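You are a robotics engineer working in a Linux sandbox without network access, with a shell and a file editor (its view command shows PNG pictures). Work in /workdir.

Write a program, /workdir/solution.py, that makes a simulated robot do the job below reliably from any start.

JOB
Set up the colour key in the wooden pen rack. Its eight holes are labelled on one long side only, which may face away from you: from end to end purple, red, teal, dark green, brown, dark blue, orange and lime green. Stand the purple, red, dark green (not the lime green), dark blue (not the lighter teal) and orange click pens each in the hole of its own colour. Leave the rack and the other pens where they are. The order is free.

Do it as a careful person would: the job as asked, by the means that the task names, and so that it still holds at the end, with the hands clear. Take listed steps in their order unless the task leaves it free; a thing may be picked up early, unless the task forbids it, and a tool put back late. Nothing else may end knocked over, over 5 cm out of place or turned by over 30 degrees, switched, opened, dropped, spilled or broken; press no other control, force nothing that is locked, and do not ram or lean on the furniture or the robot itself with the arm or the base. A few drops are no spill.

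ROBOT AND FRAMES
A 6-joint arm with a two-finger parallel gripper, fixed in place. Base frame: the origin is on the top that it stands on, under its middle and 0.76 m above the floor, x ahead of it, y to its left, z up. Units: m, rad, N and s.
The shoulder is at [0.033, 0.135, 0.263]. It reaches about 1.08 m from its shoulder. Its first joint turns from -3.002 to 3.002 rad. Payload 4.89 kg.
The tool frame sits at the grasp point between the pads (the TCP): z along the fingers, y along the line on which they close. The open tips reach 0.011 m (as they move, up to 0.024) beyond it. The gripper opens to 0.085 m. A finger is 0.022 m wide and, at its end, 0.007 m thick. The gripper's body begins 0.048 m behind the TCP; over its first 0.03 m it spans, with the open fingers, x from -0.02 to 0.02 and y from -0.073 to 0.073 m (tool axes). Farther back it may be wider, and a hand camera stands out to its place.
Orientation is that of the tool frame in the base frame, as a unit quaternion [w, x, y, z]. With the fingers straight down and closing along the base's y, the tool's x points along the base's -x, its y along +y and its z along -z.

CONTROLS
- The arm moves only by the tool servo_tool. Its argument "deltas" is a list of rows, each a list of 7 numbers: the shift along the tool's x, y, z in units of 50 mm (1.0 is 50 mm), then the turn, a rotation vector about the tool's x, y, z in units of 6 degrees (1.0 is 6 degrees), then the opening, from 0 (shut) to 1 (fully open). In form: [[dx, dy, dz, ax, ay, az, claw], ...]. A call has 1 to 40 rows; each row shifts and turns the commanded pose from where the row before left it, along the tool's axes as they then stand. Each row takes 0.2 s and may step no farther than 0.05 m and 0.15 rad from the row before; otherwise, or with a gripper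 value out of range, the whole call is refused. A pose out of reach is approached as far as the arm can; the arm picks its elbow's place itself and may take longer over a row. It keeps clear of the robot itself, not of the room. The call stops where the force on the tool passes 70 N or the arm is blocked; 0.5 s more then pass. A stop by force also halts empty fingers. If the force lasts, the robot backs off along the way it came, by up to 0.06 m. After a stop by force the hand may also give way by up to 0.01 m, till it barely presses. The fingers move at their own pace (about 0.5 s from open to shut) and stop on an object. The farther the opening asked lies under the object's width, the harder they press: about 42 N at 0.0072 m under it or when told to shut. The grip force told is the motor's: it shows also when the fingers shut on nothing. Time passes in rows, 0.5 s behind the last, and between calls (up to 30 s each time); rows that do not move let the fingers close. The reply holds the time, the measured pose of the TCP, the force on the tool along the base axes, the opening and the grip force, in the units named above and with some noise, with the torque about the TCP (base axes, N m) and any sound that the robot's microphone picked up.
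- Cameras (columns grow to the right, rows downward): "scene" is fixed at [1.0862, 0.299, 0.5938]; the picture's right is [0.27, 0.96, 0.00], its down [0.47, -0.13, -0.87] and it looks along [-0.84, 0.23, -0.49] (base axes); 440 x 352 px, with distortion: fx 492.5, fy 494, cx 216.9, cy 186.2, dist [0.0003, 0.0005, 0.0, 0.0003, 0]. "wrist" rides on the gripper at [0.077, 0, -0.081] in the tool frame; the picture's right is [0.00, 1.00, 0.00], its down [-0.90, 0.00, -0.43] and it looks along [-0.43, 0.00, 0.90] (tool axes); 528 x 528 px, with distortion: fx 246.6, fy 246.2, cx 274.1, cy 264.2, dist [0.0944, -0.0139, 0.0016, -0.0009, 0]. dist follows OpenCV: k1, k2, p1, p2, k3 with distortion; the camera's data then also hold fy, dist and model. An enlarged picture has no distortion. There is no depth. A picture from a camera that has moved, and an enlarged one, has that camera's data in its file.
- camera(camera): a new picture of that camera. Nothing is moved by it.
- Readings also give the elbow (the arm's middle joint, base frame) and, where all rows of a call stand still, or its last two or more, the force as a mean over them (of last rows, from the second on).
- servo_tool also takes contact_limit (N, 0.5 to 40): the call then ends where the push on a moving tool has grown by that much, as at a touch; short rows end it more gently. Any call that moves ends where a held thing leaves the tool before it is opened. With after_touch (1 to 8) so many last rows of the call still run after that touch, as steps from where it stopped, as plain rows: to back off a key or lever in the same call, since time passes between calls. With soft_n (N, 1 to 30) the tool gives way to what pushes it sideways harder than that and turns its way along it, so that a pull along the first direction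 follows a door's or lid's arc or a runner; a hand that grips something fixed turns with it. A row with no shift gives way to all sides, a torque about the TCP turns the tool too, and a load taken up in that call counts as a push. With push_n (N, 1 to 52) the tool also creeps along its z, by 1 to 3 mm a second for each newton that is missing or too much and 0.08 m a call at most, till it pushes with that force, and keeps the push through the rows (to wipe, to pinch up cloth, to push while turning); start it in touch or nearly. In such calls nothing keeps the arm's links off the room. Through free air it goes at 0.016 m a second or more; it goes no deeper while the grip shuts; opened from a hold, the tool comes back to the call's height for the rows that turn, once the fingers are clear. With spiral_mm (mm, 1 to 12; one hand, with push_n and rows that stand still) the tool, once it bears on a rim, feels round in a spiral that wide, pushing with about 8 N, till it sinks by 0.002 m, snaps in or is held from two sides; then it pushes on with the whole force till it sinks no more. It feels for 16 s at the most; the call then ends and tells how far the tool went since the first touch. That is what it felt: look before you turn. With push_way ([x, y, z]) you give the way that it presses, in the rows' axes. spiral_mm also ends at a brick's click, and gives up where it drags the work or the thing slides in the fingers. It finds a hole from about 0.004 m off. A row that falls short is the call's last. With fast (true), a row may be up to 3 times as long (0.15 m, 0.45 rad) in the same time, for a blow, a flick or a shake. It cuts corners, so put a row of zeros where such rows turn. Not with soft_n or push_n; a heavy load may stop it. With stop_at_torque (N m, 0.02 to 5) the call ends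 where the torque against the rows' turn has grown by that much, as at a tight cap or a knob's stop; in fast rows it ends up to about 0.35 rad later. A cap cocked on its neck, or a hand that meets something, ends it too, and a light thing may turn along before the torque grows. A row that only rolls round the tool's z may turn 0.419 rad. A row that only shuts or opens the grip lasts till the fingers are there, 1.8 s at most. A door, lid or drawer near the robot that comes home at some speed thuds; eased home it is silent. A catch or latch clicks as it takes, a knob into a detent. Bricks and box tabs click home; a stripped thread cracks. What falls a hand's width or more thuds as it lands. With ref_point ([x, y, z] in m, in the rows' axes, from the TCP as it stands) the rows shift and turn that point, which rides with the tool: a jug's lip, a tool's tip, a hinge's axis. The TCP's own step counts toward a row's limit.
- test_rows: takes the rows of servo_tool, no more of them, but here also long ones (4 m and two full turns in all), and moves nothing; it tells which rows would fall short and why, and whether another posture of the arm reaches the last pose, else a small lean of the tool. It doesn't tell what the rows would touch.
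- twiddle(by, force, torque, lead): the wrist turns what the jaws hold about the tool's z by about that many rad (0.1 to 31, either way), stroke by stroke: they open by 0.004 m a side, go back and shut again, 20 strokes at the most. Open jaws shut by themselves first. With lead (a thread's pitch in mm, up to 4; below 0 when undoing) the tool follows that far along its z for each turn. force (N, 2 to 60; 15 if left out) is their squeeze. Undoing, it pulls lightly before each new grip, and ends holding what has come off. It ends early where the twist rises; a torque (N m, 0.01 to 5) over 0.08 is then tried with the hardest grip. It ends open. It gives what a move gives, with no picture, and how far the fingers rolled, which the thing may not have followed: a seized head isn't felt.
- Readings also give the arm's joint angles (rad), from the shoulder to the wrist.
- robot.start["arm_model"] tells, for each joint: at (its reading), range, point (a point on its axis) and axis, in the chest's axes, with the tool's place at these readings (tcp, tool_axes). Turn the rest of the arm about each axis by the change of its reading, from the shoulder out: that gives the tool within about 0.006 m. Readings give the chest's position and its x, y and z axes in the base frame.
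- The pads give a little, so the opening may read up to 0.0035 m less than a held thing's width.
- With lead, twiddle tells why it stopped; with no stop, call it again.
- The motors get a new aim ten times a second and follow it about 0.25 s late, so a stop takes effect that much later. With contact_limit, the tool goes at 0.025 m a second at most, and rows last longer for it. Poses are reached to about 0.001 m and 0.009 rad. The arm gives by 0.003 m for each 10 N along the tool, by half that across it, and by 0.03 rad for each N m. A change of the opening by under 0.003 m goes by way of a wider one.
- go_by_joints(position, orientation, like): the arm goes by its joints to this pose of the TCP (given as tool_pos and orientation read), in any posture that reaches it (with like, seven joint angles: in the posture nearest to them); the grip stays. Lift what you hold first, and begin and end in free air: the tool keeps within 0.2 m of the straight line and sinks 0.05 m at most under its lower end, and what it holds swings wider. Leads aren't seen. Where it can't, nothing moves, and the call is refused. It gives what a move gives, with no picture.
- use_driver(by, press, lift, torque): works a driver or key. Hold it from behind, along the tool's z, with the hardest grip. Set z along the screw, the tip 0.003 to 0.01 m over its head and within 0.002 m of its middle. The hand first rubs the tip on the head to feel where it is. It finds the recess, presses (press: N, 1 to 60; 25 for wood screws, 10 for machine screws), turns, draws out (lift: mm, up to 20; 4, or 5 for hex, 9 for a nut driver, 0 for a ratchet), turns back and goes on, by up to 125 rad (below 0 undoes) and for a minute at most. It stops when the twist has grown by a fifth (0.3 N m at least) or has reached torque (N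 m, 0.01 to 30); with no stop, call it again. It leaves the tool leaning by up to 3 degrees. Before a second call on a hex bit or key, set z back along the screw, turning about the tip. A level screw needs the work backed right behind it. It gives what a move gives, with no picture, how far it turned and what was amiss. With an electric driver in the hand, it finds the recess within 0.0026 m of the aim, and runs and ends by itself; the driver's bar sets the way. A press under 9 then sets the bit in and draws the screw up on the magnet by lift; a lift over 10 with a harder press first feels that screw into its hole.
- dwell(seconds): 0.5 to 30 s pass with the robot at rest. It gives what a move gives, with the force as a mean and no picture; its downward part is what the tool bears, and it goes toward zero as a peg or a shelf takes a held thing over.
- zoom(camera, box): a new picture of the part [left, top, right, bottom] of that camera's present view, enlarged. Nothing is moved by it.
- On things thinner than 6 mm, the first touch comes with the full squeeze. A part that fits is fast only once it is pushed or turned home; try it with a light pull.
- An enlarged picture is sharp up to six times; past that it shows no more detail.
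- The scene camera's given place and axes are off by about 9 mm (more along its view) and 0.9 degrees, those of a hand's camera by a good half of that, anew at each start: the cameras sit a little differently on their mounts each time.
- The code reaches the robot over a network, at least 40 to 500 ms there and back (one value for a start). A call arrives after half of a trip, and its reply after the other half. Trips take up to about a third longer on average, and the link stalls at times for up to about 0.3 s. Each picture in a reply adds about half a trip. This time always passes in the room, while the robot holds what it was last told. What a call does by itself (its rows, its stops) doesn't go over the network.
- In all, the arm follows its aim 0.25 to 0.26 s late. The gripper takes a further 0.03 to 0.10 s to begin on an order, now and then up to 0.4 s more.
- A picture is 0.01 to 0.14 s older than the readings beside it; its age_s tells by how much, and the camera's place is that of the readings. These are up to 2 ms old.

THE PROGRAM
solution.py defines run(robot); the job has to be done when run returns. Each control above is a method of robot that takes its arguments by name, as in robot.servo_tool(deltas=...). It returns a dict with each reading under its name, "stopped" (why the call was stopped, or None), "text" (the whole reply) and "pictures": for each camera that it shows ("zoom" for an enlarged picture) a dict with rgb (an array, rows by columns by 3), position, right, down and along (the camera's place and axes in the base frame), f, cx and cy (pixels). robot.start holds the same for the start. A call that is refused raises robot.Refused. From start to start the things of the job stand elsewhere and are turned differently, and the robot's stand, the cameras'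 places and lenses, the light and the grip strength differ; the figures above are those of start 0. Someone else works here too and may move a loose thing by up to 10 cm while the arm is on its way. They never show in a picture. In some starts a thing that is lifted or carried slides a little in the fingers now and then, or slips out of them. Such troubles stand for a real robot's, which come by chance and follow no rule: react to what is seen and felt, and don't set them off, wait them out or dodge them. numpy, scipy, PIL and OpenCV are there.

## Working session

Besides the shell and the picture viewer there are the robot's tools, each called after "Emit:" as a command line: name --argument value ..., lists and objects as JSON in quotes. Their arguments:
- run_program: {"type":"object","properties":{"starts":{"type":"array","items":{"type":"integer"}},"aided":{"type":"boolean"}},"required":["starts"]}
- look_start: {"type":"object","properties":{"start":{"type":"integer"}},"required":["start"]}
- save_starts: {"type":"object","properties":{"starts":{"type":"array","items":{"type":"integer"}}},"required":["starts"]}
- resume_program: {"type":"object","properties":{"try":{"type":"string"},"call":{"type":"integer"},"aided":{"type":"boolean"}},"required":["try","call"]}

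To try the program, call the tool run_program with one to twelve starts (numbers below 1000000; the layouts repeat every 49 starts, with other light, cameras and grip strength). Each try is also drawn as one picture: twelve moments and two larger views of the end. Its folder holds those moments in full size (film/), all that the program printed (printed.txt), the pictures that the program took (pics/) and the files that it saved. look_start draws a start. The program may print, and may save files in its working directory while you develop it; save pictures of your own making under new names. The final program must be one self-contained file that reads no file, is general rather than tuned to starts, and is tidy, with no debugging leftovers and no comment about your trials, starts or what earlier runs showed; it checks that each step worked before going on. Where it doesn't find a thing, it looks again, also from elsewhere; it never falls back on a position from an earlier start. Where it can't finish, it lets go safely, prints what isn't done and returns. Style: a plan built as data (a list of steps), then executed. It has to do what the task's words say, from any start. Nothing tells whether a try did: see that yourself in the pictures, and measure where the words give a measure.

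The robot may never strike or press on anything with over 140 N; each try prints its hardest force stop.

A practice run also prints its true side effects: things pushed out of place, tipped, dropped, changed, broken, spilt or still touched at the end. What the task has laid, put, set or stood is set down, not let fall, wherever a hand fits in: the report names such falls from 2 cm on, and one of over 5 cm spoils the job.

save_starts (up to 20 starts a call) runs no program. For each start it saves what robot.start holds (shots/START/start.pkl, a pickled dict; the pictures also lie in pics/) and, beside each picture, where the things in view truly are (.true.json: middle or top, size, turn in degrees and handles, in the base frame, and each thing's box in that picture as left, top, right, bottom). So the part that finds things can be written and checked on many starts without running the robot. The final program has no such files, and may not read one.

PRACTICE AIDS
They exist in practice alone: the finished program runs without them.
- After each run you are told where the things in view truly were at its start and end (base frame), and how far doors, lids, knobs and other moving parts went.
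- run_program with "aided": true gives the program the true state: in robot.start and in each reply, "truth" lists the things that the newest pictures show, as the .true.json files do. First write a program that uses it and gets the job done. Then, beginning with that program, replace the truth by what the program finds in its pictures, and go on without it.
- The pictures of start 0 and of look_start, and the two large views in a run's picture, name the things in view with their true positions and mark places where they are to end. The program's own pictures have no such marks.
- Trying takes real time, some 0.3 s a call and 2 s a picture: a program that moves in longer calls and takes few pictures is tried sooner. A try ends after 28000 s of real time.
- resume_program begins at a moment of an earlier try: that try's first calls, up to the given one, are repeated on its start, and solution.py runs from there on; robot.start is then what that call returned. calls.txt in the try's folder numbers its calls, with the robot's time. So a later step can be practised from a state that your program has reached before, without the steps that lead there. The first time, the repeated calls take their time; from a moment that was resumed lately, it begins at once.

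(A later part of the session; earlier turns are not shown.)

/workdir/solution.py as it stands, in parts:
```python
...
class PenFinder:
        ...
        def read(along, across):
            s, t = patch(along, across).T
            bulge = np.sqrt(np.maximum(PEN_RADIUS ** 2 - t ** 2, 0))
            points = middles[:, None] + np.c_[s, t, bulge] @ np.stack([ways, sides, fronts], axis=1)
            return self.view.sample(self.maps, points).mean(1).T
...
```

Emit:
run_program --starts '[14,22,23,24,25,26,27,28]'

```text
start 14: the program ran to its end; ended at 485 s after 207 calls; force stops 0; side effects: none; picture: runs/018_start14/film.png
truly, at the start (base frame, m): orange click pen middle [0.174, 0.698, 0.005], turned 174.0 degrees; orange rack hole top [0.162, 0.575, 0.01], turned 90.0 degrees; blue click pen middle [0.272, 0.543, 0.005], turned 38.0 degrees; blue rack hole top [0.162, 0.549, 0.01], turned 90.0 degrees; green click pen middle [0.309, 0.78, 0.005], turned -95.0 degrees; green rack hole top [0.162, 0.497, 0.01], turned 90.0 degrees; red click pen middle [0.275, 0.422, 0.005], turned 43.0 degrees; red rack hole top [0.163, 0.445, 0.01], turned 90.0 degrees; purple click pen middle [0.428, 0.518, 0.005], turned -6.0 degrees; purple rack hole top [0.163, 0.419, 0.01], turned 90.0 degrees; pen tin lid middle [0.001, 0.54, 0.026], turned to -0.0 degrees (shut 0.0, open 115.0); pen tin middle [0.0, 0.54, 0.012], turned 90.0 degrees; ruler middle [0.088, 0.55, 0.002], turned 89.0 degrees; pen rack middle [0.162, 0.51, 0.029], turned 90.0 degrees; lime green pen button middle [0.159, 0.699, 0.015], slid to -0.0 (shut 0.0, open 0.008); reading plan sheet middle [-0.06, 0.75, 0.0], its own corners [[0.038, 0.667, 0.0], [0.051, 0.815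, 0.001], [-0.158, 0.833, 0.0], [-0.171, 0.685, 0.0]], 100% lying open
truly, at the end (base frame, m): orange click pen middle [0.16, 0.578, 0.077], turned -38.0 degrees; orange rack hole top [0.162, 0.575, 0.01], turned 90.0 degrees; blue click pen middle [0.159, 0.546, 0.08], turned 25.0 degrees; blue rack hole top [0.162, 0.549, 0.01], turned 90.0 degrees; green click pen middle [0.165, 0.499, 0.08], turned -152.0 degrees; green rack hole top [0.162, 0.497, 0.01], turned 90.0 degrees; red click pen middle [0.16, 0.448, 0.077], turned -40.0 degrees; red rack hole top [0.162, 0.445, 0.01], turned 90.0 degrees; purple click pen middle [0.165, 0.416, 0.077], turned 110.0 degrees; purple rack hole top [0.163, 0.419, 0.01], turned 90.0 degrees; green pen button middle [0.167, 0.5, 0.14], slid to 0.0035 (shut 0.0, open 0.008); green pen clip middle [0.174, 0.5, 0.124], turned to -0.0 degrees (shut 0.0, open 9.0); blue pen button middle [0.155, 0.544, 0.14], slid to 0.0035 (shut 0.0, open 0.008); blue pen clip middle [0.162, 0.541, 0.124], turned to -0.0 degrees (shut 0.0, open 9.0); red pen button middle [0.156, 0.451, 0.141], slid to -0.0 (shut 0.0, open 0.008); red pen clip middle [0.165, 0.45, 0.122], turned to -0.0 degrees (shut 0.0, open 9.0)
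truly, parts that move: pen tin lid turns from 0 (shut) to 115 (open) degrees: -0 at the start, -0 to -0 on the way, -0 at the end; lime green pen button slides from 0 (shut) to 8 (open) mm: -0 at the start, -0 to -0 on the way, -0 at the end; purple pen clip turns from 0 (shut) to 9 (open) degrees: -0 at the start, -0 to -0 on the way, -0 at the end; blue pen clip turns from 0 (shut) to 9 (open) degrees: -0 at the start, -0 to -0 on the way, -0 at the end; orange pen clip turns from 0 (shut) to 9 (open) degrees: -0 at the start, -0 to -0 on the way, -0 at the end; lime green pen clip turns from 0 (shut) to 9 (open) degrees: -0 at the start, -0 to -0 on the way, -0 at the end; purple pen button slides from 0 (shut) to 8 (open) mm: -0 at the start, -0 to -0 on the way, -0 at the end; blue pen button slides from 0 (shut) to 8 (open) mm: 3.5 at the start, 3.5 to 3.5 on the way, 3.5 at the end
All five pens stand in their holes.

start 22: the program ran to its end; ended at 406 s after 177 calls; force stops 0; side effects: none; picture: runs/018_start22/film.png
truly, at the start (base frame, m): orange click pen middle [0.306, 0.523, 0.005], turned -154.0 degrees; orange rack hole top [0.162, 0.575, 0.01], turned 90.0 degrees; blue click pen middle [0.385, 0.721, 0.005], turned 142.0 degrees; blue rack hole top [0.162, 0.549, 0.01], turned 90.0 degrees; green click pen middle [0.264, 0.829, 0.005], turned -171.0 degrees; green rack hole top [0.162, 0.497, 0.01], turned 90.0 degrees; red click pen middle [0.397, 0.617, 0.005], turned 155.0 degrees; red rack hole top [0.163, 0.445, 0.01], turned 90.0 degrees; purple click pen middle [0.388, 0.413, 0.005], turned 175.0 degrees; purple rack hole top [0.163, 0.419, 0.01], turned 90.0 degrees; purple pen clip middle [0.433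, 0.409, 0.012], turned to -0.0 degrees (shut 0.0, open 9.0); purple pen button middle [0.452, 0.407, 0.005], slid to -0.0 (shut 0.0, open 0.008); coaster middle [0.32, 0.29, 0.003], turned 90.0 degrees; orange pen clip middle [0.346, 0.543, 0.012], turned to -0.0 degrees (shut 0.0, open 9.0); orange pen button middle [0.363, 0.551, 0.005], slid to -0.0 (shut 0.0, open 0.008); red pen clip middle [0.437, 0.598, 0.012], turned to -0.0 degrees (shut 0.0, open 9.0)
truly, at the end (base frame, m): orange click pen middle [0.164, 0.576, 0.077], turned 0.0 degrees; orange rack hole top [0.162, 0.575, 0.01], turned 90.0 degrees; blue click pen middle [0.165, 0.546, 0.08], turned 120.0 degrees; blue rack hole top [0.162, 0.549, 0.01], turned 90.0 degrees; green click pen middle [0.165, 0.5, 0.08], turned -124.0 degrees; green rack hole top [0.162, 0.497, 0.01], turned 90.0 degrees; red click pen middle [0.159, 0.448, 0.077], turned -31.0 degrees; red rack hole top [0.163, 0.445, 0.01], turned 90.0 degrees; purple click pen middle [0.162, 0.421, 0.077], turned -76.0 degrees; purple rack hole top [0.163, 0.419, 0.01], turned 90.0 degrees; green pen clip middle [0.174, 0.502, 0.124], turned to -0.0 degrees (shut 0.0, open 9.0); green pen button middle [0.167, 0.502, 0.14], slid to 0.0035 (shut 0.0, open 0.008); blue pen clip middle [0.173, 0.542, 0.124], turned to -0.0 degrees (shut 0.0, open 9.0); blue pen button middle [0.167, 0.543, 0.14], slid to 0.0035 (shut 0.0, open 0.008); orange pen clip middle [0.172, 0.576, 0.122], turned to -0.0 degrees (shut 0.0, open 9.0); orange pen button middle [0.164, 0.576, 0.141], slid to -0.0 (shut 0.0, open 0.008)
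truly, parts that move: purple pen clip turns from 0 (shut) to 9 (open) degrees: -0 at the start, -0 to -0 on the way, -0 at the end; purple pen button slides from 0 (shut) to 8 (open) mm: -0 at the start, -0 to -0 on the way, -0 at the end; orange pen clip turns from 0 (shut) to 9 (open) degrees: -0 at the start, -0 to -0 on the way, -0 at the end; orange pen button slides from 0 (shut) to 8 (open) mm: -0 at the start, -0 to -0 on the way, -0 at the end; red pen clip turns from 0 (shut) to 9 (open) degrees: -0 at the start, -0 to -0 on the way, -0 at the end; red pen button slides from 0 (shut) to 8 (open) mm: -0 at the start, -0 to -0 on the way, -0 at the end; blue pen clip turns from 0 (shut) to 9 (open) degrees: -0 at the start, -0 to -0 on the way, -0 at the end; blue pen button slides from 0 (shut) to 8 (open) mm: 3.5 at the start, 3.5 to 3.5 on the way, 3.5 at the end
All five pens stand in their holes.

start 23: the program ran to its end; ended at 406 s after 177 calls; force stops 0; side effects: none; picture: runs/018_start23/film.png
truly, at the start (base frame, m): orange click pen middle [0.41, 0.566, 0.005], turned 113.0 degrees; orange rack hole top [0.162, 0.575, 0.01], turned 90.0 degrees; blue click pen middle [0.427, 0.673, 0.005], turned 175.0 degrees; blue rack hole top [0.162, 0.549, 0.01], turned 90.0 degrees; green click pen middle [0.38, 0.838, 0.005], turned 13.0 degrees; green rack hole top [0.162, 0.497, 0.01], turned 90.0 degrees; red click pen middle [0.31, 0.403, 0.005], turned -137.0 degrees; red rack hole top [0.163, 0.445, 0.01], turned 90.0 degrees; purple click pen middle [0.431, 0.36, 0.005], turned 97.0 degrees; purple rack hole top [0.163, 0.419, 0.01], turned 90.0 degrees; red pen clip middle [0.342, 0.434, 0.012], turned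 to -0.0 degrees (shut 0.0, open 9.0); red pen button middle [0.356, 0.447, 0.005], slid to -0.0 (shut 0.0, open 0.008); purple pen clip middle [0.436, 0.315, 0.012], turned to -0.0 degrees (shut 0.0, open 9.0); orange pen clip middle [0.427, 0.525, 0.012], turned to -0.0 degrees (shut 0.0, open 9.0); orange pen button middle [0.435, 0.507, 0.005], slid to -0.0 (shut 0.0, open 0.008); purple pen button middle [0.439, 0.296, 0.005], slid to -0.0 (shut 0.0, open 0.008)
truly, at the end (base frame, m): orange click pen middle [0.165, 0.578, 0.077], turned -125.0 degrees; orange rack hole top [0.162, 0.575, 0.01], turned 90.0 degrees; blue click pen middle [0.165, 0.547, 0.08], turned 127.0 degrees; blue rack hole top [0.162, 0.549, 0.01], turned 90.0 degrees; green click pen middle [0.164, 0.5, 0.08], turned -93.0 degrees; green rack hole top [0.163, 0.497, 0.01], turned 90.0 degrees; red click pen middle [0.165, 0.445, 0.077], turned -165.0 degrees; red rack hole top [0.163, 0.445, 0.01], turned 90.0 degrees; purple click pen middle [0.159, 0.423, 0.077], turned -43.0 degrees; purple rack hole top [0.163, 0.419, 0.01], turned 90.0 degrees; green pen clip middle [0.171, 0.501, 0.124], turned to -0.0 degrees (shut 0.0, open 9.0); green pen button middle [0.165, 0.504, 0.14], slid to 0.0035 (shut 0.0, open 0.008); blue pen clip middle [0.171, 0.541, 0.124], turned to -0.0 degrees (shut 0.0, open 9.0); blue pen button middle [0.165, 0.546, 0.14], slid to 0.0035 (shut 0.0, open 0.008); red pen clip middle [0.173, 0.445, 0.122], turned to -0.0 degrees (shut 0.0, open 9.0); red pen button middle [0.166, 0.445, 0.141], slid to -0.0 (shut 0.0, open 0.008)
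truly, parts that move: red pen clip turns from 0 (shut) to 9 (open) degrees: -0 at the start, -0 to -0 on the way, -0 at the end; red pen button slides from 0 (shut) to 8 (open) mm: -0 at the start, -0 to -0 on the way, -0 at the end; purple pen clip turns from 0 (shut) to 9 (open) degrees: -0 at the start, -0 to -0 on the way, -0 at the end; orange pen clip turns from 0 (shut) to 9 (open) degrees: -0 at the start, -0 to -0 on the way, -0 at the end; orange pen button slides from 0 (shut) to 8 (open) mm: -0 at the start, -0 to -0 on the way, -0 at the end; purple pen button slides from 0 (shut) to 8 (open) mm: -0 at the start, -0 to -0 on the way, -0 at the end; blue pen clip turns from 0 (shut) to 9 (open) degrees: -0 at the start, -0 to -0 on the way, -0 at the end; lime green pen clip turns from 0 (shut) to 9 (open) degrees: -0 at the start, -0 to -0 on the way, -0 at the end
All five pens stand in their holes.

start 24: the program ran to its end; ended at 330 s after 150 calls; force stops 0; side effects: none; picture: runs/018_start24/film.png
truly, at the start (base frame, m): orange click pen middle [0.383, 0.776, 0.005], turned 125.0 degrees; orange rack hole top [0.162, 0.575, 0.01], turned 90.0 degrees; blue click pen middle [0.395, 0.338, 0.005], turned -107.0 degrees; blue rack hole top [0.162, 0.549, 0.01], turned 90.0 degrees; green click pen middle [0.221, 0.72, 0.005], turned 117.0 degrees; green rack hole top [0.162, 0.497, 0.01], turned 90.0 degrees; red click pen middle [0.289, 0.394, 0.005], turned -19.0 degrees; red rack hole top [0.163, 0.445, 0.01], turned 90.0 degrees; purple click pen middle [0.42, 0.506, 0.005], turned 168.0 degrees; purple rack hole top [0.163, 0.419, 0.01], turned 90.0 degrees; pen tin lid middle [0.001, 0.54, 0.026], turned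 to -0.0 degrees (shut 0.0, open 115.0); pen tin middle [0.0, 0.54, 0.012], turned 90.0 degrees; ruler middle [0.088, 0.55, 0.002], turned 89.0 degrees; dial middle [-0.06, 0.31, 0.048], turned to 0.0 degrees (shut 0.0, open 355.0); reading plan sheet middle [-0.06, 0.75, 0.0], its own corners [[0.038, 0.667, 0.0], [0.051, 0.815, 0.001], [-0.158, 0.833, 0.0], [-0.171, 0.686, 0.0]], 100% lying open; pen rack middle [0.162, 0.51, 0.029], turned 90.0 degrees
truly, at the end (base frame, m): orange click pen middle [0.166, 0.573, 0.077], turned 150.0 degrees; orange rack hole top [0.162, 0.575, 0.01], turned 90.0 degrees; blue click pen middle [0.166, 0.546, 0.079], turned 143.0 degrees; blue rack hole top [0.162, 0.549, 0.01], turned 90.0 degrees; green click pen middle [0.16, 0.5, 0.08], turned -46.0 degrees; green rack hole top [0.162, 0.497, 0.01], turned 90.0 degrees; red click pen middle [0.165, 0.447, 0.077], turned -152.0 degrees; red rack hole top [0.162, 0.445, 0.01], turned 90.0 degrees; purple click pen middle [0.163, 0.422, 0.077], turned -91.0 degrees; purple rack hole top [0.163, 0.419, 0.01], turned 90.0 degrees; blue pen clip middle [0.175, 0.539, 0.123], turned to -0.0 degrees (shut 0.0, open 9.0); blue pen button middle [0.171, 0.542, 0.14], slid to 0.0035 (shut 0.0, open 0.008); orange pen button middle [0.173, 0.569, 0.14], slid to -0.0 (shut 0.0, open 0.008); orange pen clip middle [0.179, 0.571, 0.12], turned to -0.0 degrees (shut 0.0, open 9.0); green pen clip middle [0.165, 0.502, 0.125], turned to -0.0 degrees (shut 0.0, open 9.0); green pen button middle [0.157, 0.503, 0.14], slid to 0.0035 (shut 0.0, open 0.008)
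truly, parts that move: pen tin lid turns from 0 (shut) to 115 (open) degrees: -0 at the start, -0 to -0 on the way, -0 at the end; dial turns from 0 (shut) to 355 (open) degrees: 0 at the start, 0 to 0 on the way, 0 at the end; purple pen clip turns from 0 (shut) to 9 (open) degrees: -0 at the start, -0 to -0 on the way, -0 at the end; red pen clip turns from 0 (shut) to 9 (open) degrees: -0 at the start, -0 to -0 on the way, -0 at the end; blue pen clip turns from 0 (shut) to 9 (open) degrees: -0 at the start, -0 to -0 on the way, -0 at the end; green pen clip turns from 0 (shut) to 9 (open) degrees: -0 at the start, -0 to -0 on the way, -0 at the end; orange pen clip turns from 0 (shut) to 9 (open) degrees: -0 at the start, -0 to -0 on the way, -0 at the end; blue pen button slides from 0 (shut) to 8 (open) mm: 3.5 at the start, 3.5 to 3.5 on the way, 3.5 at the end
All five pens stand in their holes.

start 25: the program ran to its end; ended at 348 s after 162 calls; force stops 0; side effects: none; picture: runs/018_start25/film.png
truly, at the start (base frame, m): orange click pen middle [0.418, 0.676, 0.005], turned -161.0 degrees; orange rack hole top [0.161, 0.575, 0.01], turned 90.0 degrees; blue click pen middle [0.412, 0.528, 0.005], turned 170.0 degrees; blue rack hole top [0.161, 0.549, 0.01], turned 90.0 degrees; green click pen middle [0.264, 0.717, 0.005], turned -23.0 degrees; green rack hole top [0.161, 0.497, 0.01], turned 90.0 degrees; red click pen middle [0.305, 0.452, 0.005], turned -8.0 degrees; red rack hole top [0.161, 0.445, 0.01], turned 90.0 degrees; purple click pen middle [0.325, 0.407, 0.005], turned -171.0 degrees; purple rack hole top [0.161, 0.419, 0.01], turned 90.0 degrees; left table drawer middle [0.469, 0.27, -0.09], slid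 to 0.0 (shut 0.0, open 0.3); coaster middle [0.319, 0.29, 0.003], turned 90.0 degrees
truly, at the end (base frame, m): orange click pen middle [0.158, 0.579, 0.077], turned -63.0 degrees; orange rack hole top [0.161, 0.575, 0.01], turned 90.0 degrees; blue click pen middle [0.163, 0.547, 0.08], turned 147.0 degrees; blue rack hole top [0.161, 0.549, 0.01], turned 90.0 degrees; green click pen middle [0.164, 0.494, 0.08], turned 126.0 degrees; green rack hole top [0.161, 0.497, 0.01], turned 90.0 degrees; red click pen middle [0.163, 0.448, 0.077], turned -111.0 degrees; red rack hole top [0.161, 0.445, 0.01], turned 90.0 degrees; purple click pen middle [0.159, 0.421, 0.077], turned -6.0 degrees; purple rack hole top [0.161, 0.419, 0.01], turned 90.0 degrees; green pen clip middle [0.173, 0.492, 0.124], turned to -0.0 degrees (shut 0.0, open 9.0); green pen button middle [0.166, 0.491, 0.14], slid to 0.0035 (shut 0.0, open 0.008); blue pen clip middle [0.171, 0.541, 0.124], turned to -0.0 degrees (shut 0.0, open 9.0); blue pen button middle [0.165, 0.546, 0.14], slid to 0.0035 (shut 0.0, open 0.008); red pen clip middle [0.172, 0.451, 0.121], turned to -0.0 degrees (shut 0.0, open 9.0); red pen button middle [0.165, 0.452, 0.141], slid to -0.0 (shut 0.0, open 0.008)
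truly, parts that move: left table drawer slides from 0 (shut) to 300 (open) mm: 0 at the start, 0 to 0 on the way, 0 at the end; blue pen clip turns from 0 (shut) to 9 (open) degrees: -0 at the start, -0 to -0 on the way, -0 at the end; blue pen button slides from 0 (shut) to 8 (open) mm: 3.5 at the start, 3.5 to 3.5 on the way, 3.5 at the end; orange pen clip turns from 0 (shut) to 9 (open) degrees: -0 at the start, -0 to -0 on the way, -0 at the end; red pen clip turns from 0 (shut) to 9 (open) degrees: -0 at the start, -0 to -0 on the way, -0 at the end; purple pen clip turns from 0 (shut) to 9 (open) degrees: -0 at the start, -0 to -0 on the way, -0 at the end; purple pen button slides from 0 (shut) to 8 (open) mm: -0 at the start, -0 to -0 on the way, -0 at the end; red pen button slides from 0 (shut) to 8 (open) mm: -0 at the start, -0 to -0 on the way, -0 at the end
All five pens stand in their holes.

start 26: the program ran to its end; ended at 384 s after 160 calls; force stops 0; side effects: none; picture: runs/018_start26/film.png
truly, at the start (base frame, m): orange click pen middle [0.393, 0.599, 0.005], turned -135.0 degrees; orange rack hole top [0.162, 0.575, 0.01], turned 90.0 degrees; blue click pen middle [0.291, 0.587, 0.005], turned -75.0 degrees; blue rack hole top [0.162, 0.549, 0.01], turned 90.0 degrees; green click pen middle [0.293, 0.745, 0.005], turned 129.0 degrees; green rack hole top [0.162, 0.497, 0.01], turned 90.0 degrees; red click pen middle [0.291, 0.454, 0.005], turned 178.0 degrees; red rack hole top [0.163, 0.445, 0.01], turned 90.0 degrees; purple click pen middle [0.404, 0.406, 0.005], turned 10.0 degrees; purple rack hole top [0.163, 0.419, 0.01], turned 90.0 degrees; pen tin lid middle [0.001, 0.54, 0.026], turned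 to -0.0 degrees (shut 0.0, open 115.0); dial middle [-0.06, 0.31, 0.048], turned to 0.0 degrees (shut 0.0, open 355.0); pen tin middle [0.0, 0.54, 0.012], turned 90.0 degrees; kitchen timer middle [-0.06, 0.31, 0.017], turned 100.0 degrees; ruler middle [0.088, 0.55, 0.002], turned 89.0 degrees; pen rack middle [0.162, 0.51, 0.029], turned 90.0 degrees
truly, at the end (base frame, m): orange click pen middle [0.16, 0.575, 0.077], turned 1.0 degrees; orange rack hole top [0.163, 0.575, 0.01], turned 90.0 degrees; blue click pen middle [0.165, 0.546, 0.08], turned 97.0 degrees; blue rack hole top [0.163, 0.549, 0.01], turned 90.0 degrees; green click pen middle [0.166, 0.498, 0.08], turned -167.0 degrees; green rack hole top [0.163, 0.497, 0.01], turned 90.0 degrees; red click pen middle [0.16, 0.446, 0.077], turned 2.0 degrees; red rack hole top [0.163, 0.445, 0.01], turned 90.0 degrees; purple click pen middle [0.16, 0.421, 0.077], turned -18.0 degrees; purple rack hole top [0.163, 0.419, 0.01], turned 90.0 degrees; green pen clip middle [0.175, 0.499, 0.124], turned to -0.0 degrees (shut 0.0, open 9.0); green pen button middle [0.168, 0.499, 0.14], slid to 0.0035 (shut 0.0, open 0.008); blue pen clip middle [0.171, 0.539, 0.124], turned to -0.0 degrees (shut 0.0, open 9.0); blue pen button middle [0.165, 0.542, 0.14], slid to 0.0035 (shut 0.0, open 0.008); red pen clip middle [0.165, 0.446, 0.122], turned to -0.0 degrees (shut 0.0, open 9.0); orange pen clip middle [0.164, 0.575, 0.122], turned to -0.0 degrees (shut 0.0, open 9.0)
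truly, parts that move: pen tin lid turns from 0 (shut) to 115 (open) degrees: -0 at the start, -0 to -0 on the way, -0 at the end; dial turns from 0 (shut) to 355 (open) degrees: 0 at the start, 0 to 0 on the way, 0 at the end; orange pen clip turns from 0 (shut) to 9 (open) degrees: -0 at the start, -0 to -0 on the way, -0 at the end; red pen clip turns from 0 (shut) to 9 (open) degrees: -0 at the start, -0 to -0 on the way, -0 at the end; blue pen clip turns from 0 (shut) to 9 (open) degrees: -0 at the start, -0 to -0 on the way, -0 at the end; purple pen clip turns from 0 (shut) to 9 (open) degrees: -0 at the start, -0 to -0 on the way, -0 at the end; green pen clip turns from 0 (shut) to 9 (open) degrees: -0 at the start, -0 to -0 on the way, -0 at the end; red pen button slides from 0 (shut) to 8 (open) mm: -0 at the start, -0 to -0 on the way, -0 at the end
All five pens stand in their holes.

start 27: the program ran to its end; ended at 365 s after 164 calls; force stops 0; side effects: none; picture: runs/018_start27/film.png
truly, at the start (base frame, m): orange click pen middle [0.34, 0.496, 0.005], turned -3.0 degrees; orange rack hole top [0.162, 0.575, 0.01], turned 90.0 degrees; blue click pen middle [0.26, 0.667, 0.005], turned 180.0 degrees; blue rack hole top [0.162, 0.549, 0.01], turned 90.0 degrees; green click pen middle [0.368, 0.785, 0.005], turned -97.0 degrees; green rack hole top [0.162, 0.497, 0.01], turned 90.0 degrees; red click pen middle [0.354, 0.542, 0.005], turned 27.0 degrees; red rack hole top [0.163, 0.445, 0.01], turned 90.0 degrees; purple click pen middle [0.427, 0.381, 0.005], turned -17.0 degrees; purple rack hole top [0.163, 0.419, 0.01], turned 90.0 degrees; purple pen clip middle [0.384, 0.394, 0.012], turned to -0.0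 degrees (shut 0.0, open 9.0); purple pen button middle [0.366, 0.399, 0.005], slid to -0.0 (shut 0.0, open 0.008); coaster middle [0.32, 0.29, 0.003], turned 90.0 degrees; orange pen clip middle [0.296, 0.498, 0.012], turned to -0.0 degrees (shut 0.0, open 9.0); red pen clip middle [0.314, 0.521, 0.012], turned to -0.0 degrees (shut 0.0, open 9.0); orange pen button middle [0.276, 0.499, 0.005], slid to -0.0 (shut 0.0, open 0.008)
truly, at the end (base frame, m): orange click pen middle [0.159, 0.578, 0.077], turned -29.0 degrees; orange rack hole top [0.163, 0.575, 0.01], turned 90.0 degrees; blue click pen middle [0.165, 0.546, 0.08], turned 121.0 degrees; blue rack hole top [0.163, 0.549, 0.01], turned 90.0 degrees; green click pen middle [0.166, 0.494, 0.08], turned 125.0 degrees; green rack hole top [0.163, 0.497, 0.01], turned 90.0 degrees; red click pen middle [0.165, 0.442, 0.077], turned 94.0 degrees; red rack hole top [0.163, 0.445, 0.01], turned 90.0 degrees; purple click pen middle [0.165, 0.42, 0.077], turned 179.0 degrees; purple rack hole top [0.163, 0.419, 0.01], turned 90.0 degrees; green pen clip middle [0.175, 0.491, 0.124], turned to -0.0 degrees (shut 0.0, open 9.0); green pen button middle [0.169, 0.49, 0.14], slid to 0.0035 (shut 0.0, open 0.008); blue pen clip middle [0.173, 0.542, 0.124], turned to -0.0 degrees (shut 0.0, open 9.0); blue pen button middle [0.167, 0.543, 0.14], slid to 0.0035 (shut 0.0, open 0.008); red pen clip middle [0.172, 0.439, 0.122], turned to -0.0 degrees (shut 0.0, open 9.0); red pen button middle [0.165, 0.438, 0.141], slid to -0.0 (shut 0.0, open 0.008)
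truly, parts that move: purple pen clip turns from 0 (shut) to 9 (open) degrees: -0 at the start, -0 to -0 on the way, -0 at the end; purple pen button slides from 0 (shut) to 8 (open) mm: -0 at the start, -0 to -0 on the way, -0 at the end; orange pen clip turns from 0 (shut) to 9 (open) degrees: -0 at the start, -0 to -0 on the way, -0 at the end; red pen clip turns from 0 (shut) to 9 (open) degrees: -0 at the start, -0 to -0 on the way, -0 at the end; orange pen button slides from 0 (shut) to 8 (open) mm: -0 at the start, -0 to -0 on the way, -0 at the end; red pen button slides from 0 (shut) to 8 (open) mm: -0 at the start, -0 to -0 on the way, -0 at the end; blue pen clip turns from 0 (shut) to 9 (open) degrees: -0 at the start, -0 to -0 on the way, -0 at the end; blue pen button slides from 0 (shut) to 8 (open) mm: 3.5 at the start, 3.5 to 3.5 on the way, 3.5 at the end
All five pens stand in their holes.

start 28: the program ran to its end; ended at 328 s after 166 calls; force stops 0; side effects: none; picture: runs/018_start28/film.png
truly, at the start (base frame, m): orange click pen middle [0.288, 0.593, 0.005], turned -143.0 degrees; orange rack hole top [0.161, 0.575, 0.01], turned 90.0 degrees; blue click pen middle [0.429, 0.602, 0.005], turned -4.0 degrees; blue rack hole top [0.161, 0.549, 0.01], turned 90.0 degrees; green click pen middle [0.291, 0.69, 0.005], turned 178.0 degrees; green rack hole top [0.161, 0.497, 0.01], turned 90.0 degrees; red click pen middle [0.401, 0.468, 0.005], turned 25.0 degrees; red rack hole top [0.161, 0.445, 0.01], turned 90.0 degrees; purple click pen middle [0.432, 0.542, 0.005], turned 16.0 degrees; purple rack hole top [0.161, 0.419, 0.01], turned 90.0 degrees; coaster middle [0.319, 0.29, 0.003], turned 90.0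 degrees; red pen clip middle [0.36, 0.449, 0.012], turned to -0.0 degrees (shut 0.0, open 9.0); red pen button middle [0.343, 0.441, 0.005], slid to -0.0 (shut 0.0, open 0.008); notepad middle [0.303, 0.145, 0.003], turned 87.0 degrees; purple pen clip middle [0.389, 0.53, 0.012], turned to -0.0 degrees (shut 0.0, open 9.0); purple pen button middle [0.371, 0.524, 0.005], slid to -0.0 (shut 0.0, open 0.008)
truly, at the end (base frame, m): orange click pen middle [0.159, 0.577, 0.077], turned -30.0 degrees; orange rack hole top [0.161, 0.575, 0.01], turned 90.0 degrees; blue click pen middle [0.163, 0.546, 0.08], turned 109.0 degrees; blue rack hole top [0.161, 0.549, 0.01], turned 90.0 degrees; green click pen middle [0.164, 0.494, 0.08], turned 137.0 degrees; green rack hole top [0.161, 0.497, 0.01], turned 90.0 degrees; red click pen middle [0.164, 0.442, 0.077], turned 140.0 degrees; red rack hole top [0.161, 0.445, 0.01], turned 90.0 degrees; purple click pen middle [0.159, 0.422, 0.077], turned -45.0 degrees; purple rack hole top [0.161, 0.419, 0.01], turned 90.0 degrees; green pen clip middle [0.173, 0.492, 0.124], turned to -0.0 degrees (shut 0.0, open 9.0); green pen button middle [0.167, 0.492, 0.14], slid to 0.0035 (shut 0.0, open 0.008); blue pen clip middle [0.17, 0.538, 0.124], turned to -0.0 degrees (shut 0.0, open 9.0); blue pen button middle [0.165, 0.542, 0.14], slid to 0.0035 (shut 0.0, open 0.008); red pen clip middle [0.174, 0.441, 0.121], turned to -0.0 degrees (shut 0.0, open 9.0); red pen button middle [0.167, 0.44, 0.141], slid to -0.0 (shut 0.0, open 0.008)
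truly, parts that move: red pen clip turns from 0 (shut) to 9 (open) degrees: -0 at the start, -0 to -0 on the way, -0 at the end; red pen button slides from 0 (shut) to 8 (open) mm: -0 at the start, -0 to -0 on the way, -0 at the end; purple pen clip turns from 0 (shut) to 9 (open) degrees: -0 at the start, -0 to -0 on the way, -0 at the end; purple pen button slides from 0 (shut) to 8 (open) mm: -0 at the start, -0 to -0 on the way, -0 at the end; blue pen clip turns from 0 (shut) to 9 (open) degrees: -0 at the start, -0 to -0 on the way, -0 at the end; orange pen clip turns from 0 (shut) to 9 (open) degrees: -0 at the start, -0 to -0 on the way, -0 at the end; blue pen button slides from 0 (shut) to 8 (open) mm: 3.5 at the start, 3.5 to 3.5 on the way, 3.5 at the end; green pen clip turns from 0 (shut) to 9 (open) degrees: -0 at the start, -0 to -0 on the way, -0 at the end
All five pens stand in their holes.
```

```bash
cd /workdir && cmp solution.py dev/final_v1.py.txt && wc -l solution.py && python -c "import ast;ast.parse(open('solution.py').read())" && ls runs | tail
```

```text
1246 solution.py
015_start19
015_start21
018_start14
018_start22
018_start23
018_start24
018_start25
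018_start26
018_start27
018_start28
```

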